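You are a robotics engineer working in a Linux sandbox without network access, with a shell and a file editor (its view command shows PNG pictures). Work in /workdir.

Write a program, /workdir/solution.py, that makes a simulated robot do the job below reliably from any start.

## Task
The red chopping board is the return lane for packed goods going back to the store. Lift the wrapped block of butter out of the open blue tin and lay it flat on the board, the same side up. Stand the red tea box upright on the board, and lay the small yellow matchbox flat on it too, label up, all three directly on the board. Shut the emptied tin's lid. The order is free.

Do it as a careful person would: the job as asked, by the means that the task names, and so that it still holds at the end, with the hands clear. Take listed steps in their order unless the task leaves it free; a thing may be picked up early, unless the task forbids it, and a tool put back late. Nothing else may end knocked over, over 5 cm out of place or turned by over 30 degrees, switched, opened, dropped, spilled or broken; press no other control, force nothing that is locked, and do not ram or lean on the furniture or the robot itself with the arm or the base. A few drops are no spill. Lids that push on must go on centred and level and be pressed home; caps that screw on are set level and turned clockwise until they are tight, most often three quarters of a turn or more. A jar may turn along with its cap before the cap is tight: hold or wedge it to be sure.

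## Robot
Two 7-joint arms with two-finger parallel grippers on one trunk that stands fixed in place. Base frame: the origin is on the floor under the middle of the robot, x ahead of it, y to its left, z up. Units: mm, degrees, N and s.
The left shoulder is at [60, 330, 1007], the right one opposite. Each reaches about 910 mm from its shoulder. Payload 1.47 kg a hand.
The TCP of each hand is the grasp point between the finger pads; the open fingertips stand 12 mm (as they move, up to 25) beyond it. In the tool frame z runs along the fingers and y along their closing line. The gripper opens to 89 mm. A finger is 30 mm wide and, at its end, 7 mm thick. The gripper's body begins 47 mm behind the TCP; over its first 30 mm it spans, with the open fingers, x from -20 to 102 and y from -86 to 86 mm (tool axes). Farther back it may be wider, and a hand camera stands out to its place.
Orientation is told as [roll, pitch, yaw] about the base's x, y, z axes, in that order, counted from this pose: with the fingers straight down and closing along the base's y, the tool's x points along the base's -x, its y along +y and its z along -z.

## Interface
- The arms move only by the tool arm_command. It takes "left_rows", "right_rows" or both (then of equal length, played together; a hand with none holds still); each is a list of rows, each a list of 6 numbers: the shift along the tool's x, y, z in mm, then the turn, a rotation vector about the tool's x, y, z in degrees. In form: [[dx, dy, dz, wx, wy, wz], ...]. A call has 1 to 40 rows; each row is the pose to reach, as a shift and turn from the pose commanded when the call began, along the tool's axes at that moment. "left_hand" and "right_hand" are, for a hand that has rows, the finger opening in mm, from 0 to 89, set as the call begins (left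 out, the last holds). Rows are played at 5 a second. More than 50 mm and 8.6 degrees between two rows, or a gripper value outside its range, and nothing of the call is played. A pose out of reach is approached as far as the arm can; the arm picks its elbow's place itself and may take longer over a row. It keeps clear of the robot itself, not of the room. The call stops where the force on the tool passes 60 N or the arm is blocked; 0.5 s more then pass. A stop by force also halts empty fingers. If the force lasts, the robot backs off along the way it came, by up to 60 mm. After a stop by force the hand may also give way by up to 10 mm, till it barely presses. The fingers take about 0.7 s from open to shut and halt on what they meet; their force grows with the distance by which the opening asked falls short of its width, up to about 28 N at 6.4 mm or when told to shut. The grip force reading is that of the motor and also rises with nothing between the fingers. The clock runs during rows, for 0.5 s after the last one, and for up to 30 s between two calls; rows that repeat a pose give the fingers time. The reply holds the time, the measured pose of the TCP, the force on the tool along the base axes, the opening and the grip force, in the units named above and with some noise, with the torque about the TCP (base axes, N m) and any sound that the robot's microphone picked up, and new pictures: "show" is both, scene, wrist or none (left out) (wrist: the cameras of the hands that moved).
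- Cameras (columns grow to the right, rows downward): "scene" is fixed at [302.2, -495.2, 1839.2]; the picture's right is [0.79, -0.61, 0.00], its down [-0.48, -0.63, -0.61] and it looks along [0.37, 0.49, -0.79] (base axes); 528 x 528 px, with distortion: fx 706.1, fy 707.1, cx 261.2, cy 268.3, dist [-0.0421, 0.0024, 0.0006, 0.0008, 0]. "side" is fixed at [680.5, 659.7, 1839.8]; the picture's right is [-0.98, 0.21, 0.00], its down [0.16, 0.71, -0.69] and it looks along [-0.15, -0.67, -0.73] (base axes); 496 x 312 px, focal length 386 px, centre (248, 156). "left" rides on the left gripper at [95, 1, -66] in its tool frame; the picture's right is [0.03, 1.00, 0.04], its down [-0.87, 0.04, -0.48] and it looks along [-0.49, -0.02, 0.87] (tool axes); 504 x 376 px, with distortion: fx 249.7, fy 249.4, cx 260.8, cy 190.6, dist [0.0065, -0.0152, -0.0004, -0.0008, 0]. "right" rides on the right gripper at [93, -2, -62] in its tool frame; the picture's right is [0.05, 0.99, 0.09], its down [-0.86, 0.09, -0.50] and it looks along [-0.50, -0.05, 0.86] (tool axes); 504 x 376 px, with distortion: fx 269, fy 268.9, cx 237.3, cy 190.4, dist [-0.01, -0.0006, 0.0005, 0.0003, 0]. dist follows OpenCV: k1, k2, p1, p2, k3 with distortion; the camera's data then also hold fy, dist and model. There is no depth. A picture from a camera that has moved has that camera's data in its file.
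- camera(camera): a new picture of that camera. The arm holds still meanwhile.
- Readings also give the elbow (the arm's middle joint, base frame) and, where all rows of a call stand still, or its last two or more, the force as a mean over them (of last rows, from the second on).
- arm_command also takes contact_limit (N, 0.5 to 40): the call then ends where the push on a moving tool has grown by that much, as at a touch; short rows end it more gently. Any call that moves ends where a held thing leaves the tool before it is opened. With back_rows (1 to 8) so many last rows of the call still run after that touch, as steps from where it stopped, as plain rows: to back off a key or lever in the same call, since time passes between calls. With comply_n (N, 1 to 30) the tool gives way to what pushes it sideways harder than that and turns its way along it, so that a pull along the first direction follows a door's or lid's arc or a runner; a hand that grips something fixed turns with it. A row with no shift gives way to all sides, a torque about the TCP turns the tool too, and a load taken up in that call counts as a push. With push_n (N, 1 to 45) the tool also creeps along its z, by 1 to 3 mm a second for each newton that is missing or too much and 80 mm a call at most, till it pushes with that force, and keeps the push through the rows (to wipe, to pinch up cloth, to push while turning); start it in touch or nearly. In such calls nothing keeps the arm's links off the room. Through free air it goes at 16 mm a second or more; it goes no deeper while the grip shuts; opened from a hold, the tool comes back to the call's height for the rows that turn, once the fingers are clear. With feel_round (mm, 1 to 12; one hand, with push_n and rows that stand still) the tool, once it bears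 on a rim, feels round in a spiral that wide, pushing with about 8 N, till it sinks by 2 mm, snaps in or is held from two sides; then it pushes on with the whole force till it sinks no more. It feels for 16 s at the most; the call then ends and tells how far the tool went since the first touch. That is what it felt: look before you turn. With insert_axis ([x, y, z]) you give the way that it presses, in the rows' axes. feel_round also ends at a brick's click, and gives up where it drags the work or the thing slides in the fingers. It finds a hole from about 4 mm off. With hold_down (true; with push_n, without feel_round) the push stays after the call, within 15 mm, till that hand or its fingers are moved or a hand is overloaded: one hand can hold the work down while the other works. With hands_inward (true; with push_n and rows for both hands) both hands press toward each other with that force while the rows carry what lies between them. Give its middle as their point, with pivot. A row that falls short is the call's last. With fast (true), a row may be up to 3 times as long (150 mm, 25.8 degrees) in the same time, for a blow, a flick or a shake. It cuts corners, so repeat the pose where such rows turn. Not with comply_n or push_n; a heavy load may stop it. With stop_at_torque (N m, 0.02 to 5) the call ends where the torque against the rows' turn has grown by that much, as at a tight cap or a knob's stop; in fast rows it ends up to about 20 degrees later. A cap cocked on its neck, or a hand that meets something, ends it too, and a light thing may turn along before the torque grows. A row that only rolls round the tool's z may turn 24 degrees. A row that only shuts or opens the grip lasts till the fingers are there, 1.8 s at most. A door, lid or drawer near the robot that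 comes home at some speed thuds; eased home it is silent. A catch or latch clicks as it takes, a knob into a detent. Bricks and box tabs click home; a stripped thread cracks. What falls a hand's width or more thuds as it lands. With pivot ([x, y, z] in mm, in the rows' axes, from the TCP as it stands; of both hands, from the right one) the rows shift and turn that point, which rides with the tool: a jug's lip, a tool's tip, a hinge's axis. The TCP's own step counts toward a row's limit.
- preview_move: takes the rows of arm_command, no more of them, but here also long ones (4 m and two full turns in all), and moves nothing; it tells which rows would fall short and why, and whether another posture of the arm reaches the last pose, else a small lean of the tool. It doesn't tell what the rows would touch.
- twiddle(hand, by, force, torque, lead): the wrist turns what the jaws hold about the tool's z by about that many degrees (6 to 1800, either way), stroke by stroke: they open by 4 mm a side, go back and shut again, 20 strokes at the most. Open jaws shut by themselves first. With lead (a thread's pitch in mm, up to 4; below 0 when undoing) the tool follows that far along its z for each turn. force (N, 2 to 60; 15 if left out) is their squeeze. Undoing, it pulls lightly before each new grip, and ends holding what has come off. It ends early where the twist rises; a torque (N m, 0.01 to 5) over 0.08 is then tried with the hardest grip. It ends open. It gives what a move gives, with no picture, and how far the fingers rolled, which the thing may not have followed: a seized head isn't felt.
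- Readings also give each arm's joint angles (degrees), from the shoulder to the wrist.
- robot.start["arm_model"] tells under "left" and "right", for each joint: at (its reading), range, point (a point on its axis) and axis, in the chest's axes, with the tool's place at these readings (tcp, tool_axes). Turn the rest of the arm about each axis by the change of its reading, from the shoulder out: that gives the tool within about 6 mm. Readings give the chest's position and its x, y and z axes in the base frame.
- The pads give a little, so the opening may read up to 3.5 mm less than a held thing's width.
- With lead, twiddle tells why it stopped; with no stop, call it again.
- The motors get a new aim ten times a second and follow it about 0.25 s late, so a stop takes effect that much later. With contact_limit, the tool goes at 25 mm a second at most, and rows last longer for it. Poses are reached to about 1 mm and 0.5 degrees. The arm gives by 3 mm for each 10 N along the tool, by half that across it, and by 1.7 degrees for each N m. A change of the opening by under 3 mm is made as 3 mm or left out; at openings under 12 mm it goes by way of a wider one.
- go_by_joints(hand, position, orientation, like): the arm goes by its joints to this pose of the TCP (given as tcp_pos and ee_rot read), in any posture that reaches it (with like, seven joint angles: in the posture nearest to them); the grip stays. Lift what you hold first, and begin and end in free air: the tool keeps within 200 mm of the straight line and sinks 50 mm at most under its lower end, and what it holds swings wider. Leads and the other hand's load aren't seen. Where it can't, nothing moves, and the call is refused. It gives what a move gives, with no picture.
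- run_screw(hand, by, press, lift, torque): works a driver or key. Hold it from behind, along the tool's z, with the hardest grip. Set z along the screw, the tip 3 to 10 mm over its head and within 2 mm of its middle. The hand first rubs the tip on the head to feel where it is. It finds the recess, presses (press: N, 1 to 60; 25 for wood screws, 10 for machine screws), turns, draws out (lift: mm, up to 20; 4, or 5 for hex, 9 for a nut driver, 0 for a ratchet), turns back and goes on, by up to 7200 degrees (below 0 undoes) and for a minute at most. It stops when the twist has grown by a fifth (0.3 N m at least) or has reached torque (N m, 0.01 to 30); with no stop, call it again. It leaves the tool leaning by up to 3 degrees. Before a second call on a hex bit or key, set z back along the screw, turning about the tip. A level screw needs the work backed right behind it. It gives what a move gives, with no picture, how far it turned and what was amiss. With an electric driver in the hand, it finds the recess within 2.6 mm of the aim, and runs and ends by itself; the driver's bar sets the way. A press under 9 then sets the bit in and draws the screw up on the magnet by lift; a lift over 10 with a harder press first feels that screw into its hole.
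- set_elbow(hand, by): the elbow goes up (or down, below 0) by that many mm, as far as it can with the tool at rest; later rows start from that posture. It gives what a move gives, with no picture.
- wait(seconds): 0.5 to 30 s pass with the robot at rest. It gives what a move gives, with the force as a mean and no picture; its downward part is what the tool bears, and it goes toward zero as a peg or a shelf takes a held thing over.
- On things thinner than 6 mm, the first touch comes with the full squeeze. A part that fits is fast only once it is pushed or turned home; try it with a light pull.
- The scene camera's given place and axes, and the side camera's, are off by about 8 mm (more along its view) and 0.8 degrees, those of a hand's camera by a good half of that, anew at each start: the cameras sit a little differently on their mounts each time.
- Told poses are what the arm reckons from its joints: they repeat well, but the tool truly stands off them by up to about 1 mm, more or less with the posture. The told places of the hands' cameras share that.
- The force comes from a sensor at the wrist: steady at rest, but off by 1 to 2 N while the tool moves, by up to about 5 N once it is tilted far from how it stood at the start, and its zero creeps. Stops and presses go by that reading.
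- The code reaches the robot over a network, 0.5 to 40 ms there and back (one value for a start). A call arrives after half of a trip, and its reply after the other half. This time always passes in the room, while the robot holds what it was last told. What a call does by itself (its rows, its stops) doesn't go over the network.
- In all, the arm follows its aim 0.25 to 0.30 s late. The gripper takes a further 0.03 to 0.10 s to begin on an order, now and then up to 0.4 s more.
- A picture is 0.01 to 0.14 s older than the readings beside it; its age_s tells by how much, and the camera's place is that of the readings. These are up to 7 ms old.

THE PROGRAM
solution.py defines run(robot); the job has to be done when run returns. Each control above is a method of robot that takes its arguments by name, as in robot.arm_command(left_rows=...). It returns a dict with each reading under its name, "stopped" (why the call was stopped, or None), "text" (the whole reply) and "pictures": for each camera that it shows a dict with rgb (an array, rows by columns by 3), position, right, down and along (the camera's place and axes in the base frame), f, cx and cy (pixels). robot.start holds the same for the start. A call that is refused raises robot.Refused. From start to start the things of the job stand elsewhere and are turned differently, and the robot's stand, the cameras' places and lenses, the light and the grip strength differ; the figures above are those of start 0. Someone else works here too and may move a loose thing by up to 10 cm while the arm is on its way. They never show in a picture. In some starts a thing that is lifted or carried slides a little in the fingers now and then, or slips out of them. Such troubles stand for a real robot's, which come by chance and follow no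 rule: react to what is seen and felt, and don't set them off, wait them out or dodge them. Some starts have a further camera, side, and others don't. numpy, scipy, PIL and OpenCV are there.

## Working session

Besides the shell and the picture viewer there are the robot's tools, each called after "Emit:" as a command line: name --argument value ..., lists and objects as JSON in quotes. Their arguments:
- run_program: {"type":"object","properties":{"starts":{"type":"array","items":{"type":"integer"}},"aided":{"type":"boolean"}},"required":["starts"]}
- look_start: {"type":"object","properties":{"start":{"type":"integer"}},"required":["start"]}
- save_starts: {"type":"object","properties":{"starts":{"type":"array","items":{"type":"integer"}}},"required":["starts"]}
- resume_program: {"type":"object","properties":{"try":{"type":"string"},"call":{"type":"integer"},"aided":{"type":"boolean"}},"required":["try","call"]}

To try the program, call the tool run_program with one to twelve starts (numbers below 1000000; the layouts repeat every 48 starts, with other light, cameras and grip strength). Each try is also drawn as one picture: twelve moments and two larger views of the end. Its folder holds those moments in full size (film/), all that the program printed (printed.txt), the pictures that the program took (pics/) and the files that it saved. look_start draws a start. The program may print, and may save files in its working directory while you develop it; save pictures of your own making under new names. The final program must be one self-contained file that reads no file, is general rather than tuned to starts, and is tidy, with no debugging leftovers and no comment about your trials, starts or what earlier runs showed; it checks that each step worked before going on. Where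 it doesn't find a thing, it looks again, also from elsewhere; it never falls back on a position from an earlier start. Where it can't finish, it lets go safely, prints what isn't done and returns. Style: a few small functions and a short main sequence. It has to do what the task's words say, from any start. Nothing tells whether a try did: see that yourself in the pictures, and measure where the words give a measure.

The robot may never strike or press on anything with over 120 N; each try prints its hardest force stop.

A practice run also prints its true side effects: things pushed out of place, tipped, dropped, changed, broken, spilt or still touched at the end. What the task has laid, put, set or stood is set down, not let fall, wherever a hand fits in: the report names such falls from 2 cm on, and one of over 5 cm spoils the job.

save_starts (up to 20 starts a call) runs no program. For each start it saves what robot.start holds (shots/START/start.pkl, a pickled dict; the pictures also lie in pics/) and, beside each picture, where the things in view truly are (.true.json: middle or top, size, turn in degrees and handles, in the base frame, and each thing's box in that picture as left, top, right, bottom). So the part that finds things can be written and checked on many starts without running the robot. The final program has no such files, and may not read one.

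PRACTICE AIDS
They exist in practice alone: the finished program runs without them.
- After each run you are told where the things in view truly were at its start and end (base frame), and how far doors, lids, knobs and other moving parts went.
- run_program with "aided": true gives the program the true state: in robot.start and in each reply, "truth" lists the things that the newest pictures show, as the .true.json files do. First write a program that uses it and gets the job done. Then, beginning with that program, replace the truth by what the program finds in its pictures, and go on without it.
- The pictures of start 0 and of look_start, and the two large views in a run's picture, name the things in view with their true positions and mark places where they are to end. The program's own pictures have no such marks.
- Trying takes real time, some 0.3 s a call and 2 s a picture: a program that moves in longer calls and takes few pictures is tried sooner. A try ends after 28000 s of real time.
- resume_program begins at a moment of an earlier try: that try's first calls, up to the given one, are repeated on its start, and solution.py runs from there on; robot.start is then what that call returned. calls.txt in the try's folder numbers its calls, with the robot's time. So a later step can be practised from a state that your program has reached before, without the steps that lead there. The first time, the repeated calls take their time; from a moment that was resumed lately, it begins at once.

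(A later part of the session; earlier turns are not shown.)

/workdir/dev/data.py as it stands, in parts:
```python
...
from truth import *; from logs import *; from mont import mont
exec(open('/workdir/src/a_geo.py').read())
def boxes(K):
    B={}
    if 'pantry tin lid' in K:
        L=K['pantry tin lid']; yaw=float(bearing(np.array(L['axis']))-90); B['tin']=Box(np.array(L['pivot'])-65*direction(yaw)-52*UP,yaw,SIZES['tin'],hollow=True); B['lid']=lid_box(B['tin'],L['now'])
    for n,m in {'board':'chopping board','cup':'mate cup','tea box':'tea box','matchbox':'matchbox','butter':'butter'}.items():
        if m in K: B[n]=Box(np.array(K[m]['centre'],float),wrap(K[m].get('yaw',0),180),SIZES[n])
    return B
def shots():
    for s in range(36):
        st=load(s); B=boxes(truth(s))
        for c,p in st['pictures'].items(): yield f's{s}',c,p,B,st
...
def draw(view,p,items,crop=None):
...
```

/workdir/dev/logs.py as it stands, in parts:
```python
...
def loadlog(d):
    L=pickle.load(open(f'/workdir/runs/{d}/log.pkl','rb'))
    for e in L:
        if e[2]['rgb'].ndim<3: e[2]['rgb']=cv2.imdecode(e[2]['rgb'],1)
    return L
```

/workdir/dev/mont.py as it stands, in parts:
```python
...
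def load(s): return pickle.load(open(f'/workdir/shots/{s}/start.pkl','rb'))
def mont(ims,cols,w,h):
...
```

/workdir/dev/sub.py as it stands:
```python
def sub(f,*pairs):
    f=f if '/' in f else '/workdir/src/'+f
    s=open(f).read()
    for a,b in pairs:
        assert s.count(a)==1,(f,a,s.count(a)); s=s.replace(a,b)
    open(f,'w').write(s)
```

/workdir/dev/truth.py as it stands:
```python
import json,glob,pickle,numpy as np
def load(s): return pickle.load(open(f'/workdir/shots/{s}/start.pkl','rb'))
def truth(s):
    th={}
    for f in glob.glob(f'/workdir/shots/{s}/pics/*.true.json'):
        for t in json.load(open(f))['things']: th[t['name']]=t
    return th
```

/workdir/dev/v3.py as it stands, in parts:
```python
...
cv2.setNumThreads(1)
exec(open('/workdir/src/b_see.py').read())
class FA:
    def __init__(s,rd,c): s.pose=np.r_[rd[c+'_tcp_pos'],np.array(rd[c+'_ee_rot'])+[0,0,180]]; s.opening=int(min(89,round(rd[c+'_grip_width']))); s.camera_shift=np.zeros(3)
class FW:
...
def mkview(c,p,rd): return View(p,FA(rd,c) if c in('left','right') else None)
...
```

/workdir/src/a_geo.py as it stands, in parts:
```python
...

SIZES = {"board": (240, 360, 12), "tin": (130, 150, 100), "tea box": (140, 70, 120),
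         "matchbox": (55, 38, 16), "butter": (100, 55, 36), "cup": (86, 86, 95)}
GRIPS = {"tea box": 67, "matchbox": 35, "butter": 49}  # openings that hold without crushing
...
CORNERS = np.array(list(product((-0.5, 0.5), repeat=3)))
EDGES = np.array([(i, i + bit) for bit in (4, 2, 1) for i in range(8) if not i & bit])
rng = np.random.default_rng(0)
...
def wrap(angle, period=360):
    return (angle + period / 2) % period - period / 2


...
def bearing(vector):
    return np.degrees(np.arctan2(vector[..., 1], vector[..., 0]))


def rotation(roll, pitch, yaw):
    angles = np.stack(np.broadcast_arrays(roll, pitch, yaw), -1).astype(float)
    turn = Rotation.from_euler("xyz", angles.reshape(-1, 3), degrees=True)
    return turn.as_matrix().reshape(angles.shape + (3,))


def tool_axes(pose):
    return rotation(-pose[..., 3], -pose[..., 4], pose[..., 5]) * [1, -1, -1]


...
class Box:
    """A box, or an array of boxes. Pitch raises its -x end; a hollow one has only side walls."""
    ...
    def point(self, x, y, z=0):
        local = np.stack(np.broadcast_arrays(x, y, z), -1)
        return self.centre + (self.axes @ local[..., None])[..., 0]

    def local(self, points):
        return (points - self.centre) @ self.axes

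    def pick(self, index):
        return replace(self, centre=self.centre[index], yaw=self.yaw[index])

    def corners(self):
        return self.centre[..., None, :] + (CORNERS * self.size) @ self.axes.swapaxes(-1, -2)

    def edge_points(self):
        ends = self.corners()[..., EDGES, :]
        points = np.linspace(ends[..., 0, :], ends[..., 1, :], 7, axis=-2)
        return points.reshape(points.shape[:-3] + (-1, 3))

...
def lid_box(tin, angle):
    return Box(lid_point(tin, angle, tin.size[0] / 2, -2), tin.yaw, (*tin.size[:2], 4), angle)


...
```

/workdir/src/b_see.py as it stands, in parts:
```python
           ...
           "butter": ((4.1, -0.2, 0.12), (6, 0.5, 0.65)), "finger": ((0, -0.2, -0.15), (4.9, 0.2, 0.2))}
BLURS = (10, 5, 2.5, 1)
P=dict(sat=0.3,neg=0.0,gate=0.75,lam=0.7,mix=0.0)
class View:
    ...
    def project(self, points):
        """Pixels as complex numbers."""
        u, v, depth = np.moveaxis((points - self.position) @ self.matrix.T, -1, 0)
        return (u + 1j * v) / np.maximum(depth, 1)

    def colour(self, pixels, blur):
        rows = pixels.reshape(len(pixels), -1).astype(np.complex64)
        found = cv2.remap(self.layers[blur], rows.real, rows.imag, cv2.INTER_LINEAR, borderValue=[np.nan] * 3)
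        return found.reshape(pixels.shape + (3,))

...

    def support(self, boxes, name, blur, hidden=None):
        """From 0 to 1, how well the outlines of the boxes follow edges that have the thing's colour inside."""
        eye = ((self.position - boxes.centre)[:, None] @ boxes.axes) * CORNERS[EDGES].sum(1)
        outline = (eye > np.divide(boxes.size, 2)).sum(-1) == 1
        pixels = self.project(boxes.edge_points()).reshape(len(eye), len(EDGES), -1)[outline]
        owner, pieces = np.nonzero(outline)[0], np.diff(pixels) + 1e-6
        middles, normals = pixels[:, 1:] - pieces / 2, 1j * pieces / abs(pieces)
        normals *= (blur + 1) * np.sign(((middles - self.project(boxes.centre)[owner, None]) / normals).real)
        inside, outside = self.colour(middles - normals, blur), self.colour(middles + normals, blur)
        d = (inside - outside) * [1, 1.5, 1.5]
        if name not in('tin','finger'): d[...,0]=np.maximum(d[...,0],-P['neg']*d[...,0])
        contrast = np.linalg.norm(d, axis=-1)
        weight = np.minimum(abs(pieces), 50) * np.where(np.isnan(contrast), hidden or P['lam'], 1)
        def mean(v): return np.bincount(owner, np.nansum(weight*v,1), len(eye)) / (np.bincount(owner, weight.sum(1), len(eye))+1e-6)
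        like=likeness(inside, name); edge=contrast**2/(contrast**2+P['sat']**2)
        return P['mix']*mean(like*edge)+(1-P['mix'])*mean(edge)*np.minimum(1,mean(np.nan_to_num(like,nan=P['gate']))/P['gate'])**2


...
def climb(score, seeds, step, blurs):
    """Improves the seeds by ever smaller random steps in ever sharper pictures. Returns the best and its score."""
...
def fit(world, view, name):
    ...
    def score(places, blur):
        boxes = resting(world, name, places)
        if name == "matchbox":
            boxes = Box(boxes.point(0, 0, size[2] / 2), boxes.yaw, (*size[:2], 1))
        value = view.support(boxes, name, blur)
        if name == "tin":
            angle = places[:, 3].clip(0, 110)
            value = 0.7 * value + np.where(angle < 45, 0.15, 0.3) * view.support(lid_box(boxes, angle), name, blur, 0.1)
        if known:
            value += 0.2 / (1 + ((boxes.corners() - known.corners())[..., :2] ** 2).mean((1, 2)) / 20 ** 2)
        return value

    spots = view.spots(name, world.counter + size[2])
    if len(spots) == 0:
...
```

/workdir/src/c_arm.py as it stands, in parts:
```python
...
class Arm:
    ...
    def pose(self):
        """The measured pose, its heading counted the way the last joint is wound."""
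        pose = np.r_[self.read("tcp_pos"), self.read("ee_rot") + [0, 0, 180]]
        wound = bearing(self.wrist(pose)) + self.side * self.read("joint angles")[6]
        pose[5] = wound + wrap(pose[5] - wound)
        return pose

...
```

View /workdir/dev/m0.png

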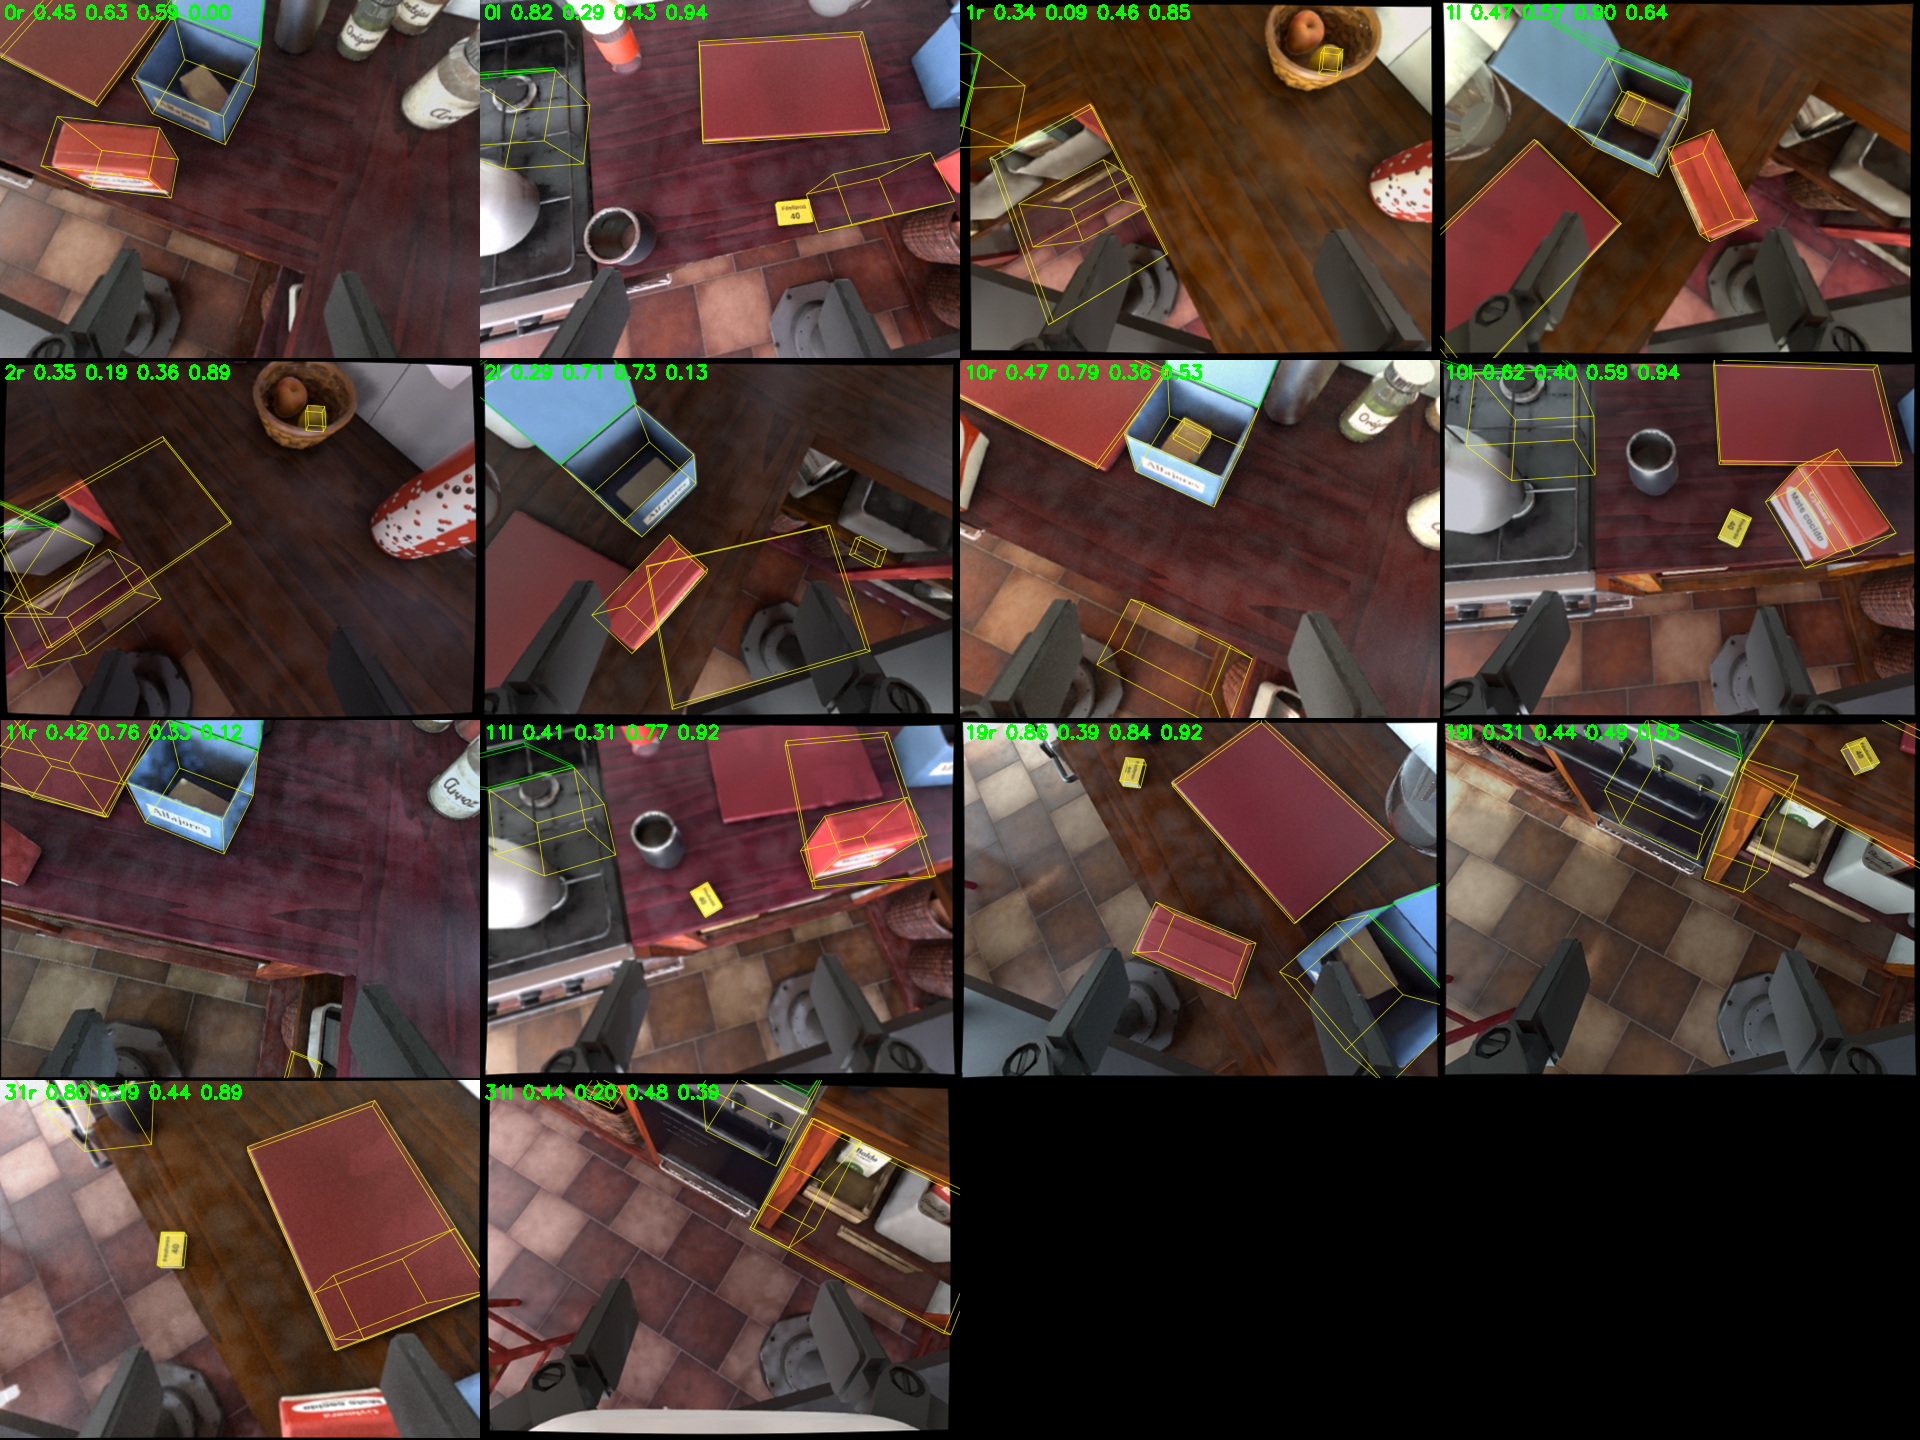

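```bash
cd /workdir/dev && cat > v6.py <<'E'
from data import *
R={}
for s in range(36):
    st=load(s); B=boxes(truth(s))
    if not B: continue
    b=B['board']; b.yaw=B['tin'].yaw+wrap(b.yaw-B['tin'].yaw,180)
    p=st['pictures']['scene']; aim=np.array(p['position'])+np.array(p['along'])*(900-p['position'][2])/p['along'][2]
    R.setdefault('aim',[]).append(b.local(aim)[:2])
    for n in('tin','tea box','matchbox'):
        if n in B: R.setdefault(n,[]).append(b.local(B[n].centre)[:2]); R.setdefault(n+' from aim / shoulder',[]).append([np.linalg.norm((B[n].centre-aim)[:2]),min(np.linalg.norm(B[n].centre[:2]-[60,330*k]) for k in(1,-1))])
    R.setdefault('board from aim / shoulder',[]).append([np.linalg.norm((b.centre-aim)[:2]),min(np.linalg.norm(b.centre[:2]-[60,330*k]) for k in(1,-1))])
    R.setdefault('yaw-bearing board,tin; tin-board',[]).append([b.yaw-bearing(b.centre),B['tin'].yaw-bearing(B['tin'].centre),B['tin'].yaw-b.yaw])
    R.setdefault('board xy',[]).append(b.centre[:2])
for k,v in R.items(): print(k,*np.round(np.percentile(v,[0,10,50,90,100],axis=0)).T)
E
python v6.py
```

```text
aim [-327. -245.  -85.    4.  135.] [-362. -300.  -42.   29.   63.]
tin [-99. -90. -44.  11. 105.] [-412. -348. -324. -294. -290.]
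tin from aim / shoulder [ 30.  71. 292. 382. 417.] [451. 569. 652. 698. 723.]
tea box [-292. -256. -221. -173.  -50.] [-390. -322. -182.  -13.  119.]
tea box from aim / shoulder [ 52.  90. 207. 349. 494.] [325. 413. 528. 574. 614.]
matchbox [-308. -287. -238. -145.  -52.] [-107.   12.  165.  260.  308.]
matchbox from aim / shoulder [  7. 114. 289. 483. 549.] [266. 411. 504. 608. 713.]
board from aim / shoulder [ 29.  53. 213. 354. 378.] [503. 617. 720. 784. 800.]
yaw-bearing board,tin; tin-board [-27. -24. -12.  -4.   3.] [-3.  3. 15. 25. 32.] [-24. -10.   3.  17.  19.]
board xy [440. 663. 752. 791. 823.] [-450.  -11.  123.  249.  672.]
```

```bash
cd /workdir/dev && cat > v7.py <<'E'
from v3 import *
def fingers(pose,shifts,side,size=(30,7,40)):
    return Box(pose[:3]+([0,side*48,12-size[2]/2]-shifts)@tool_axes(pose).T,np.full(len(shifts),pose[5]),size,-pose[4])
def calib(vs):
    def score(sh,blur): return sum(v.support(fingers(pose,sh,side),'finger',blur) for v,pose in vs for side in(1,-1))/2/len(vs)
    return climb(score,rng.normal(size=(20,3))*3,np.full(3,0.5),(5,2.5,1))
if __name__=='__main__':
  ims=[];S=[]
  for tag,c,p,B,rd in shots():
    if c in('left','right'):
        v=View(p); pose=FA(rd,c).pose; sh,s=calib([(v,pose)]); S.append([*sh,s*100])
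        if len(S)%6==1: ims.append((f'{tag} {sh} {s:.2f}',draw(v,p,[(fingers(pose,sh[None],k).pick(0),(0,255,255)) for k in(1,-1)])[420:]))
  print(np.mean(S,0),np.std(S,0),np.min(S,0),np.max(S,0))
  cv2.imwrite('m0.png',mont(ims,2,960,320))
E
python v7.py
```

```text
[-0.7  1.   0.  48.3] [3.9 3.  5.3 9.3] [-10.3  -6.6 -16.2  29.8] [ 7.   6.5 14.4 65.1]
```

View /workdir/dev/m0.png

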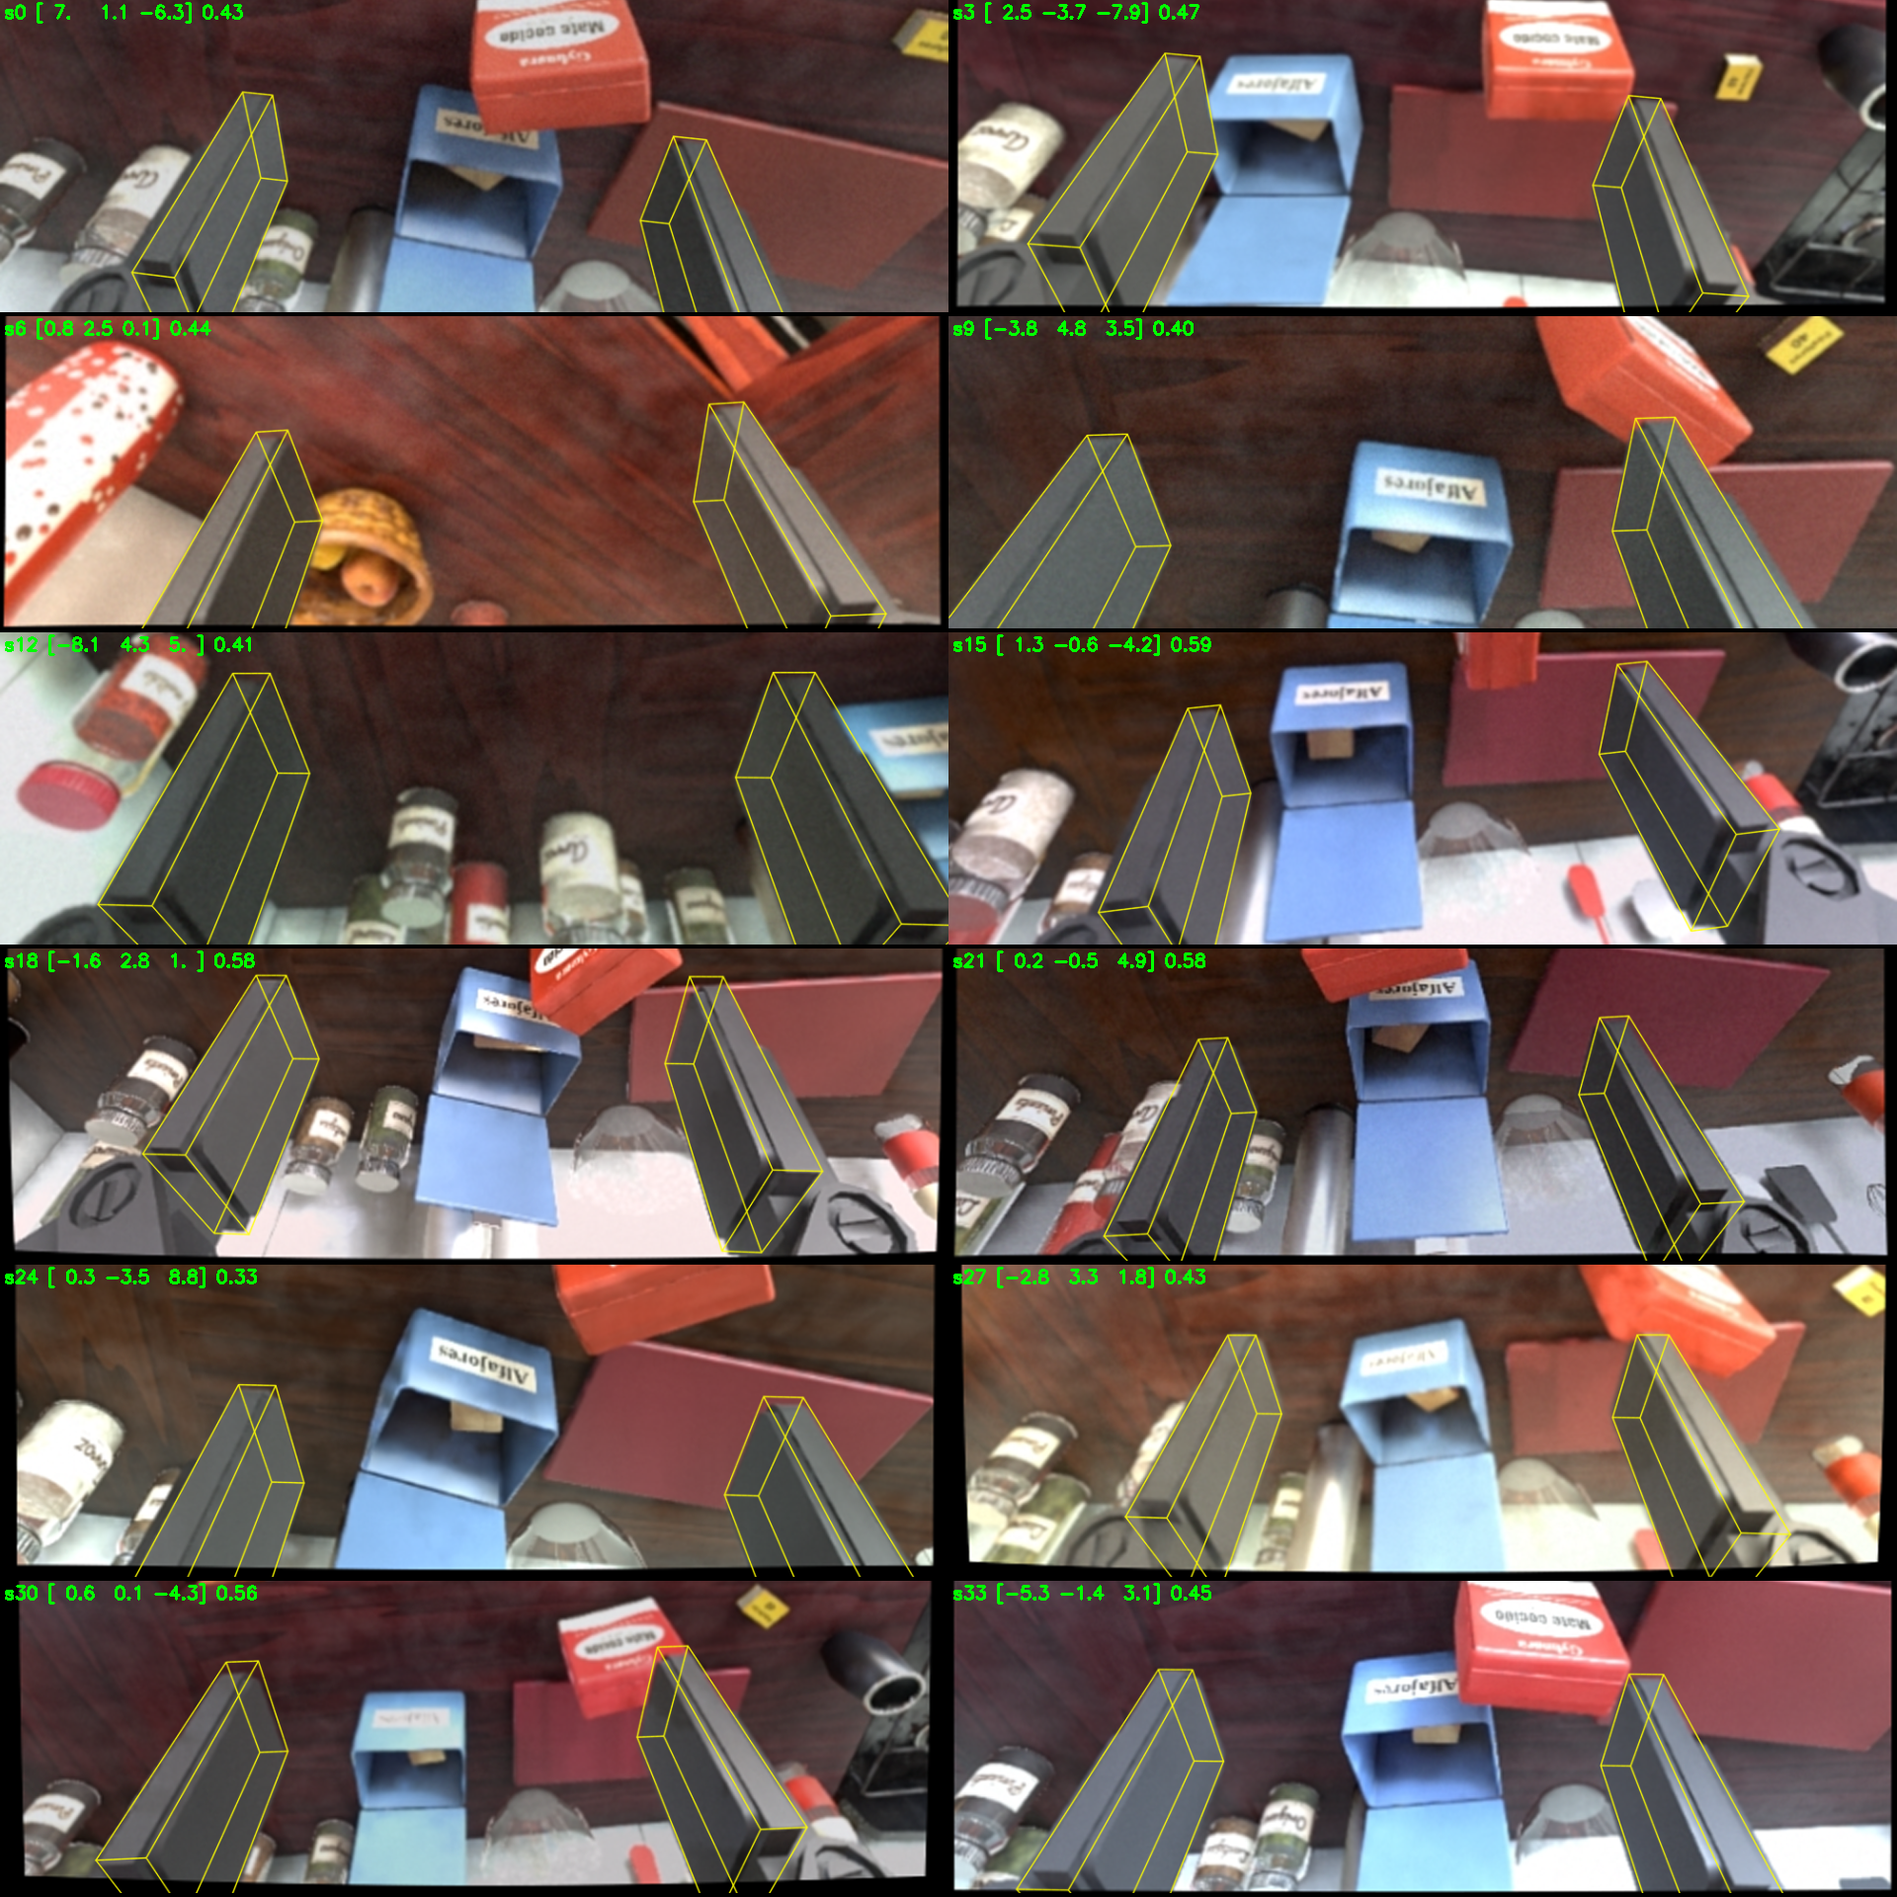

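```bash
cd /workdir/dev && cat > v8.py <<'E'
from v7 import *
def go(d):
    L=loadlog(d); sh={}; txt=[]
    for c in('left','right'):
        E=[e for e in L if e[1]==c and e[5][c+'_grip_width']>88][:3]
        sh[c]=calib([(View(e[2]),FA(e[5],c).pose) for e in E])[0]
        sd=np.std([calib([(View(e[2]),FA(e[5],c).pose)])[0] for e in E],0)
        txt.append(f'{d} {c} {sh[c]} sd {sd}')
    R={}
    for i,e in enumerate(L):
        c,p,rd=e[1],e[2],e[5]
        if c not in sh or rd[c+'_tcp_pos'][2]>1190: continue
        B=boxes(e[4]); a=FA(rd,c); a.camera_shift=sh[c]; v=View(p,a); seen={t['name'] for t in e[3]}
        aim=a.pose[:3]+tool_axes(a.pose)[:,2]*70
        n=min([k for k in('tin','tea box','matchbox','butter') if k in B],key=lambda k:np.linalg.norm((B[k].centre-aim)[:2]))
        if np.linalg.norm((B[n].centre-aim)[:2])>70: continue
        inside=abs(B['tin'].local(B['butter'].centre))[:2].max()<70
        for n in(('tin','butter') if inside and n in('tin','butter') else (n,)):
            w=FW(B)
            if B[n].centre[2]-SIZES[n][2]/2>w.counter+15: continue
            w.things[n]=replace(B[n],centre=B[n].centre+rng.normal(size=3)*[5,5,0],yaw=B[n].yaw+rng.normal()*3)
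            b,s=fit(w,v,n); dv=(b[:2]-B[n].centre[:2])@rotation(0,0,a.pose[5])[:2,:2]
            R.setdefault((c[0],n),[]).append([*dv,wrap(b[2]-B[n].yaw,180),np.clip(b[3],0,110)-B['lid'].pitch if n=='tin' else 0,s*100,i])
    for k,r in R.items():
        r=np.array(r); m=np.median(r,0); bad=(abs(r-m)[:,:4]>[3,3,3,5]).any(1)
        txt.append(f'   {k} n{len(r)} med {m[:5]} sd {r[~bad].std(0)[:4]} min {r[:,4].min():.0f} '+' '.join(map(str,r[bad].round().astype(int)[:5])))
    return '\n'.join(txt)
if __name__=='__main__':
    with mp.Pool(2) as pool: print('\n'.join(pool.map(go,LOGS,1)))
E
time python v8.py 2>&1 | grep -v Warn | tr -s ' '
```

```text
022_start0 left [ 0.7 1.2 10.1] sd [0.1 0.2 1.4]
022_start0 right [ 7. 0.9 -6.8] sd [0. 0.1 0.4]
 ('l', 'tea box') n4 med [ 3.3 -2.1 -0.2 0. 70.7] sd [0. 0. 0. 0.] min 60 [-4 -4 0 0 72 10] [ 3 2 0 0 69 15] [ 8 -5 -1 0 60 16]
 ('l', 'matchbox') n2 med [ -1.8 -0.7 -0.4 0. 113.5] sd [1.3 0.5 0.2 0. ] min 112 
 ('r', 'tin') n16 med [ -1. 0.5 -0.1 1.7 101. ] sd [0.5 0.9 0.2 1.1] min 61 [ 0 -3 1 5 62 43]
 ('r', 'butter') n13 med [ -1.6 0.6 -0.2 0. 110.1] sd [0.3 0.2 0.4 0. ] min 109 
 ('l', 'butter') n2 med [ -1.9 -1.2 -0.3 0. 106.8] sd [0.3 0.2 0.2 0. ] min 106 
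024_start1 left [-3.2 4.6 2.7] sd [0. 0.3 0.7]
024_start1 right [-8.2 3.2 14.2] sd [10.6 4.9 8. ]
 ('l', 'tea box') n3 med [-4.1 -0.7 0. 0. 73. ] sd [0. 0. 0. 0.] min 68 [-4 -5 0 0 68 11] [ 4 1 0 0 73 14]
 ('l', 'matchbox') n4 med [ -0.3 -0.5 -0.1 0. 112.3] sd [1. 0.8 0.5 0. ] min 109 
 ('l', 'tin') n41 med [ -0.1 -0.1 -0.5 -4.8 100.7] sd [0.4 0.4 0.1 2.9] min 53 [ 0 0 -1 6 104 35] [ 0 0 -1 6 102 36] [ -9 0 0 -50 53 37] [ -1 -1 -1 6 102 39] [ 0 0 -1 -12 101 40]
 ('l', 'butter') n41 med [-1.1 1. -1.4 0. 88.5] sd [0.9 0.9 0.8 0. ] min 75 [ 0 -3 0 0 75 37]
024_start2 left [-4.1 1.8 5.8] sd [0.1 0.1 0.9]
024_start2 right [2.9 1.7 4.7] sd [0.7 0.3 0.3]
 ('l', 'tea box') n3 med [-4.3 -2. 0.4 0. 65.5] sd [0. 0. 0. 0.] min 63 [-4 3 -1 0 65 10] [ 6 -2 0 0 78 14]
 ('l', 'matchbox') n3 med [ 0. 0.8 -0.2 0. 112. ] sd [0.4 0.2 0.2 0. ] min 111 
 ('l', 'tin') n38 med [ -0.2 0.8 0.2 -4.9 102.1] sd [0.8 0.2 0.2 2.5] min 93 [ -1 1 0 8 100 20] [ -1 1 0 8 101 21] [ 0 0 0 17 102 23] [ 0 0 0 19 102 24] [ 0 1 0 7 104 26]
 ('l', 'butter') n38 med [ -0.5 0. 0.1 0. 105.2] sd [0.3 0.5 0.3 0. ] min 101 
024_start10 left [ 3. 1.6 -3.1] sd [0.2 0.2 0.5]
024_start10 right [-0.9 2.1 -1.8] sd [0.3 0.3 0.3]
 ('l', 'tea box') n3 med [-3.5 0.8 -0.9 0. 62.5] sd [0.9 1.2 0.1 0. ] min 57 [ 5 -4 -1 0 62 14]
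 ('l', 'matchbox') n3 med [ 0. -0.6 -0.5 0. 113.9] sd [0.4 0.2 0.2 0. ] min 112 
 ('r', 'tin') n20 med [ -0.5 -1.7 -0.1 0.6 102.4] sd [0.5 0.5 0.2 1.5] min 58 [ -1 -2 0 10 103 24] [ 0 -1 0 -6 103 34] [-2 -5 0 0 58 79] [-2 2 -1 0 59 80]
 ('r', 'butter') n16 med [ -0.4 -1. -0. 0. 110.5] sd [0.3 0.3 0.3 0. ] min 106 
 ('l', 'butter') n48 med [ -1.1 -0.6 -0.2 0. 111. ] sd [0.2 0.1 0.2 0. ] min 106 
024_start11 left [ 1. 4.3 -2.7] sd [0.1 0.2 0.1]
024_start11 right [-0.3 3.9 3.1] sd [0.1 0.1 0. ]
 ('l', 'tea box') n3 med [-5.1 -1. 0.8 0. 62.3] sd [0. 0. 0. 0.] min 55 [-5 4 0 0 55 11] [ 4 -1 1 0 62 14]
 ('l', 'matchbox') n3 med [ -0. 0.5 -0.3 0. 113.9] sd [0.3 0.2 0.1 0. ] min 112 
 ('r', 'tin') n30 med [ 0.8 -0.5 -0.7 -1.1 103. ] sd [0.2 0.4 0.2 2.1] min 57 [ 1 0 -1 7 105 25] [ 1 0 -1 -7 104 26] [ 1 0 -1 -6 101 28] [ 1 -1 -1 5 104 29] [ 2 -1 -1 -12 101 30]
 ('r', 'butter') n30 med [ 0.6 -0.1 -0.4 0. 105.4] sd [0.4 0.5 0.4 0. ] min 62 
024_start19 left [ 2.4 -0.8 -6.3] sd [0. 0.2 0.2]
024_start19 right [-1.4 1.2 2.4] sd [2.1 1.1 2. ]
 ('r', 'tea box') n3 med [-2.9 3.1 -0.4 0. 60.3] sd [0.4 0.9 0.3 0. ] min 57 [ 5 -2 0 0 60 14]
 ('r', 'matchbox') n3 med [ 0.4 0.1 0.7 0. 113.4] sd [0.5 0.3 0.3 0. ] min 111 
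 ('r', 'tin') n48 med [ 0.9 0.8 0.4 -4.1 102.1] sd [0.7 0.4 0.1 2.5] min 98 [ 1 1 0 1 102 24] [ 1 1 0 -19 100 26] [ 1 1 0 -9 101 29] [ 1 0 0 5 103 30] [ 1 2 0 -10 102 31]
 ('r', 'butter') n48 med [ -0.2 0.6 0.3 0. 105.7] sd [0.4 0.3 0.3 0. ] min 101 
024_start31 left [ 4.2 -1.5 -11.4] sd [0.4 0.2 0.7]
024_start31 right [-2.5 -0.3 1.1] sd [0.1 0.2 0.3]
 ('r', 'tea box') n21 med [-3.5 1.1 0.3 0. 70.5] sd [1.1 0.9 0.7 0. ] min 51 [-5 4 0 0 56 11] [ 4 2 0 0 80 17] [-4 -3 1 0 56 18] [ 5 3 1 0 68 24] [-4 -4 0 0 57 25]
 ('r', 'matchbox') n3 med [ -0.2 0.7 0.1 0. 110.6] sd [0.2 0.3 0.1 0. ] min 108 
 ('r', 'tin') n28 med [ 0.6 0.6 0. 0.1 98.9] sd [1.1 0.3 0.2 2.5] min 61 [-3 1 0 3 94 45] [ 0 1 0 30 95 46] [ 1 1 0 -23 97 51] [ -1 0 0 -6 101 53] [-1 1 0 -9 99 54]
 ('r', 'butter') n26 med [ 0.6 0.7 0.1 0. 106.8] sd [0.5 0.7 0.4 0. ] min 62 
028_start20 left [ 2.6 4.4 -8.7] sd [0.4 0. 7. ]
028_start20 right [ 7.3 -6.1 -6. ] sd [0.3 0.2 0.6]
 ('r', 'tin') n9 med [ 0.3 0.5 -0.3 0.1 102.1] sd [0.4 0.2 0.1 0.8] min 87 [ 0 -2 0 -15 88 15] [ -1 -2 0 -21 87 16] [ -1 -2 0 -17 87 17]
 ('r', 'butter') n6 med [ -0.1 -0.2 0. 0. 111.1] sd [0.4 0.3 0.4 0. ] min 109 
028_start25 left [-0.1 4.5 2. ] sd [2.9 2.3 2.1]
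028_start25 right [ 4.2 -4.6 -3.7] sd [0.4 0.1 0.6]
 ('r', 'tin') n7 med [ -0.3 0.9 0.9 -14.8 96.7] sd [0.3 0.4 0.2 1.8] min 79 [ 0 1 1 -1 99 8] [ 0 1 1 -2 81 14] [ 0 1 1 -6 82 15]
 ('r', 'butter') n6 med [ -1. 1.7 1. 0. 109.6] sd [0.3 0.4 0.2 0. ] min 82 
028_start27 left [-2. 4.8 -3.8] sd [0.1 0.3 0.2]
028_start27 right [-3.3 3.5 1.9] sd [0.4 0.2 0.1]
 ('r', 'tin') n7 med [-0.5 1.4 0.2 -1.7 96. ] sd [0.2 0.1 0.2 1.7] min 67 [ -4 0 0 -22 71 13] [ -3 0 0 -21 74 14] [ -3 0 0 -23 67 15]
 ('r', 'butter') n7 med [ -0.5 1.2 0.2 0. 107.5] sd [0.4 0.5 0.3 0. ] min 91 
real	1m20.736s
user	2m27.810s
sys	0m7.177s
```

```bash
cd /workdir/dev && python - <<'E'
from sub import sub
sub('a_geo.py',("    def edge_points(self):","    def edge_points(self, count=7):"),("ends[..., 1, :], 7, axis=-2)","ends[..., 1, :], count, axis=-2)"))
sub('b_see.py',("name, blur, hidden=None):","name, blur, hidden=None, edges=True):"),("outline = (eye > np.divide(boxes.size, 2)).sum(-1) == 1","outline = edges & ((eye > np.divide(boxes.size, 2)).sum(-1) == 1)"),("boxes.edge_points())","boxes.edge_points(5 + int(14 / blur)))"),
("""        value = view.support(boxes, name, blur)
        if name == "tin":
            angle = places[:, 3].clip(0, 110)
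            value = 0.7 * value + np.where(angle < 45, 0.15, 0.3) * view.support(lid_box(boxes, angle), name, blur, 0.1)
""","""        if name == "tin":
            angle = places[:, 3].clip(0, 106)
            lid = view.support(lid_box(boxes, angle), name, blur, 0.01, CORNERS[EDGES[:, 0], 0] < 0)
            boxes.centre[angle < 5, 2] += 5
            value = 0.6 * view.support(boxes, name, blur) + np.where(angle < 45, 0.25, 0.4) * lid
        else:
            value = view.support(boxes, name, blur)
"""))
E
cat > v9.py <<'E'
from v7 import *
def go(d):
    L=loadlog(d); sh={}; R={}
    for c in('left','right'):
        E=[e for e in L if e[1]==c and e[5][c+'_grip_width']>88][:3]
        sh[c]=calib([(View(e[2]),FA(e[5],c).pose) for e in E])[0]
    V={}
    for i,e in enumerate(L):
        c,p,rd=e[1],e[2],e[5]
        if c not in sh: continue
        B=boxes(e[4]); a=FA(rd,c); a.camera_shift=sh[c]; v=View(p,a)
        for n in('tea box','lid','tin','butter','matchbox'):
            if n not in B or np.linalg.norm(B[n].centre-v.position)>330 or a.opening<88: continue
            if n=='lid' and B[n].pitch>1 or n=='tin' and B['lid'].pitch<50: continue
            if np.isfinite(v.colour(v.project(B[n].corners()),1)[:,0]).all() and len(V.get(n,[]))<2: V.setdefault(n,[]).append((v,B[n]))
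    for n,l in V.items():
        for v,b in l:
            from scipy.optimize import minimize
            x=np.zeros(5)
            for blur in(2.5,1):
                f=lambda x:-v.support(Box((b.centre+[x[0],x[1],0])[None],np.array([b.yaw+x[2]]),np.add(b.size,[x[3],x[4],0])),'tin' if n=='lid' else n,blur)[0]
                r=minimize(f,x,method='Nelder-Mead',options=dict(initial_simplex=x+np.r_[np.zeros((1,5)),-np.eye(5)*blur])); x=r.x
            R.setdefault(n,[]).append([*x,-100*r.fun])
    return R
if __name__=='__main__':
    with mp.Pool(2) as pool: res=pool.map(go,LOGS,1)
    for n in('tea box','lid','tin','butter','matchbox'):
        r=np.array(sum([x.get(n,[]) for x in res],[])); print(n,len(r),np.median(r,0),r.std(0))
        if n in('tea box','lid'): print(r)
E
python v9.py
```

```text
tea box 14 [-0.1  0.3 -0.1 -8.9 -5.5 88.2] [1.1 1.6 0.5 2.6 1.2 6.2]
[[ -1.3  -0.7  -0.6  -8.7  -5.2  88.6]
 [ -0.7   0.9  -0.1 -10.   -5.9  90.8]
 [  0.3  -1.   -0.7  -8.5  -4.4  91.3]
 [  0.    0.4  -0.2  -8.8  -3.9  80.7]
 [ -1.3  -0.8   0.4  -9.   -7.   89.5]
 [  2.9   4.9   0.3   0.7  -7.4  81. ]
 [ -0.4  -2.1  -0.7  -9.   -5.5  88. ]
 [ -0.   -0.2  -0.7  -9.7  -7.4  81.8]
 [ -0.3   1.5   0.1  -8.7  -5.   84.5]
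 [ -0.3   2.    0.7  -9.6  -7.   72.6]
 [  1.1  -0.8  -0.1  -9.5  -5.6  88.5]
 [  1.2   0.3  -0.2  -9.5  -7.4  73.3]
 [ -0.4   0.2   0.5  -8.3  -4.7  91.6]
 [  0.8   0.4   0.3  -8.1  -4.5  90.7]]
lid 6 [-0.1 -0.   0.1  3.9  4.4 90.4] [0.8 0.7 0.4 0.6 0.6 1.5]
[[-1.4 -0.5  0.1  2.9  3.4 89.8]
 [-1.4 -0.4  0.1  2.9  3.5 89.9]
 [ 0.1  0.3 -1.   4.1  4.1 93.2]
 [-0.2 -1.2 -0.6  4.6  4.8 93.1]
 [ 0.6  0.8  0.   4.1  4.8 90.8]
 [ 0.5  0.4  0.1  3.8  4.6 90. ]]
tin 16 [-0.1  0.1 -0.   0.1 -1.2 90.4] [0.9 0.5 0.3 0.4 0.8 2.2]
butter 20 [ 0.1 -0.1  0.3 -2.1 -1.4 91.6] [1.3 1.  0.4 0.4 4.3 2.5]
matchbox 14 [ 0.   0.2 -0.3  0.4  0.9 94.5] [1.4 1.1 0.9 2.2 1.7 6.4]
```

```bash
cd /workdir/dev && python - <<'E'
from sub import sub
sub('a_geo.py',("(*tin.size[:2], 4), angle)","SIZES[\"lid\"], angle)"),('"tea box": (140, 70, 120),\n         "matchbox"','"lid": (134, 154, 4),\n         "tea box": (140, 70, 120), "matchbox"'))
sub('b_see.py',("""        if name == "matchbox":
            boxes = Box(boxes.point(0, 0, size[2] / 2), boxes.yaw, (*size[:2], 1))
""",""),("            value = view.support(boxes, name, blur)\n","""            outline = OUTLINES.get(name, size)
            value = view.support(Box(boxes.point(0, 0, (size[2] - outline[2]) / 2), boxes.yaw, outline), name, blur)
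"""),("BLURS = (10","""OUTLINES = {"tea box": (132, 65, 120), "butter": (98, 54, 36), "matchbox": (55, 38, 1)}  # less round edges, dark sides
BLURS = (10"""))
E
cat > v10.py <<'E'
from v7 import *
ims=[]
for d in ('022_start0','024_start10','024_start11'):
    L=loadlog(d)
    for e in L[:8]:
        if e[1]=='left' or (e[0]=='start' and e[1] in('scene','side')):
            B=boxes(e[4]); b=B['board']; b.yaw=wrap(b.yaw,180); v=mkview(e[1],e[2],e[5])
            x,y=np.mgrid[-400:100:2,0:600:2]
            col=v.colour(v.project(b.point(x,y,89)),1); light=np.nan_to_num(col[...,0]-abs(col[...,1]),nan=6)
            ims.append((d+e[1],cv2.cvtColor(np.uint8(np.clip((light-2.5)*80,0,255)),8)))
cv2.imwrite('m0.png',mont(ims,4,480,400))
E
python v10.py; python v8.py 2>&1 | grep -E "tea|tin" | tr -s ' ' | cut -c1-200
```

```text
 ('l', 'tea box') n4 med [ -0.2 -0.8 -0.5 0. 101.5] sd [0.8 0.6 0.3 0. ] min 59 [12 -3 -1 0 59 16]
 ('r', 'tin') n16 med [ -1.1 0.2 -0.1 5.1 101.9] sd [0.3 0.4 0.1 1.7] min 90 [ -1 0 0 10 103 29] [-1 -1 0 0 91 43] [-1 0 0 0 90 44] [-1 0 0 0 92 45]
 ('l', 'tea box') n3 med [ 0.1 -0.9 -0.1 0. 99.1] sd [0.2 1.6 0.4 0. ] min 65 
 ('l', 'tin') n41 med [ 0. -0. -0.5 2.4 101. ] sd [0.4 0.5 0.3 2.3] min 59 [ -9 2 1 -56 59 37] [ 3 0 0 -10 84 102]
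 ('l', 'tea box') n3 med [-0.2 0.7 0.1 0. 79.1] sd [0.2 0.2 0.2 0. ] min 60 [ 0 -2 1 0 60 11]
 ('l', 'tin') n38 med [ 0.3 0.8 0.2 3.4 90.3] sd [0.4 0.4 0.2 1.8] min 79 [ 0 1 0 18 95 20] [ 0 1 0 10 97 21] [ 0 0 0 18 97 23] [ 0 0 0 10 95 24] [ 1 0 0 10 92 25]
 ('l', 'tea box') n3 med [-0.1 -0.9 -0.6 0. 96.1] sd [0.5 1.2 0.4 0. ] min 57 
 ('r', 'tin') n20 med [ 0.1 -1.3 -0. 3.4 90. ] sd [0.8 0.5 0.2 2.5] min 83 [ 1 -2 0 10 91 25] [ 1 -2 0 10 90 28]
 ('l', 'tea box') n3 med [-1. 0.7 0.1 0. 88.5] sd [0.4 0.9 0.7 0. ] min 56 
 ('r', 'tin') n30 med [ 0.9 -0.3 -0.7 3.7 99.1] sd [0.3 0.5 0.2 2.1] min 71 
 ('r', 'tea box') n3 med [ 0.8 1.1 -0.1 0. 88.7] sd [0.3 1.2 0.2 0. ] min 58 
 ('r', 'tin') n48 med [ 1.5 1. 0.3 3. 95.8] sd [0.6 0.4 0.2 2. ] min 91 
 ('r', 'tea box') n21 med [ 0.2 0.9 0.3 0. 106.8] sd [0.6 0.9 0.6 0. ] min 53 [ 0 -2 2 0 57 25]
 ('r', 'tin') n28 med [ 0.6 0.6 -0. 1.5 98.9] sd [0.6 0.3 0.2 2.2] min 73 [-1 1 0 8 92 45] [-1 0 0 9 92 46] [ 0 1 0 9 101 47] [ 0 1 0 9 102 51] [ 1 1 -1 -6 87 52]
 ('r', 'tin') n9 med [ -0.1 0.3 -0.4 3.8 103.7] sd [0.5 0.2 0.1 0.5] min 83 [ 0 0 0 12 99 12] [ -2 -1 -1 -26 87 15] [ -2 -1 -1 -41 83 16] [ -1 -1 -1 -25 88 17]
 ('r', 'tin') n7 med [-0.5 0.2 0.5 -0.6 73.9] sd [1.1 0.1 0. 1. ] min 73 [ 0 1 2 -11 73 8] [-1 1 0 6 74 11] [ 3 1 0 -18 73 12] [-2 0 1 5 75 13] [ -6 -3 0 -15 73 15]
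 ('r', 'tin') n7 med [-0.3 1. 0.1 3.2 90.2] sd [0.5 0.3 0.1 1.7] min 67 [ -4 0 1 -14 72 13] [-4 0 0 0 77 14] [-16 11 0 -15 67 15]
```

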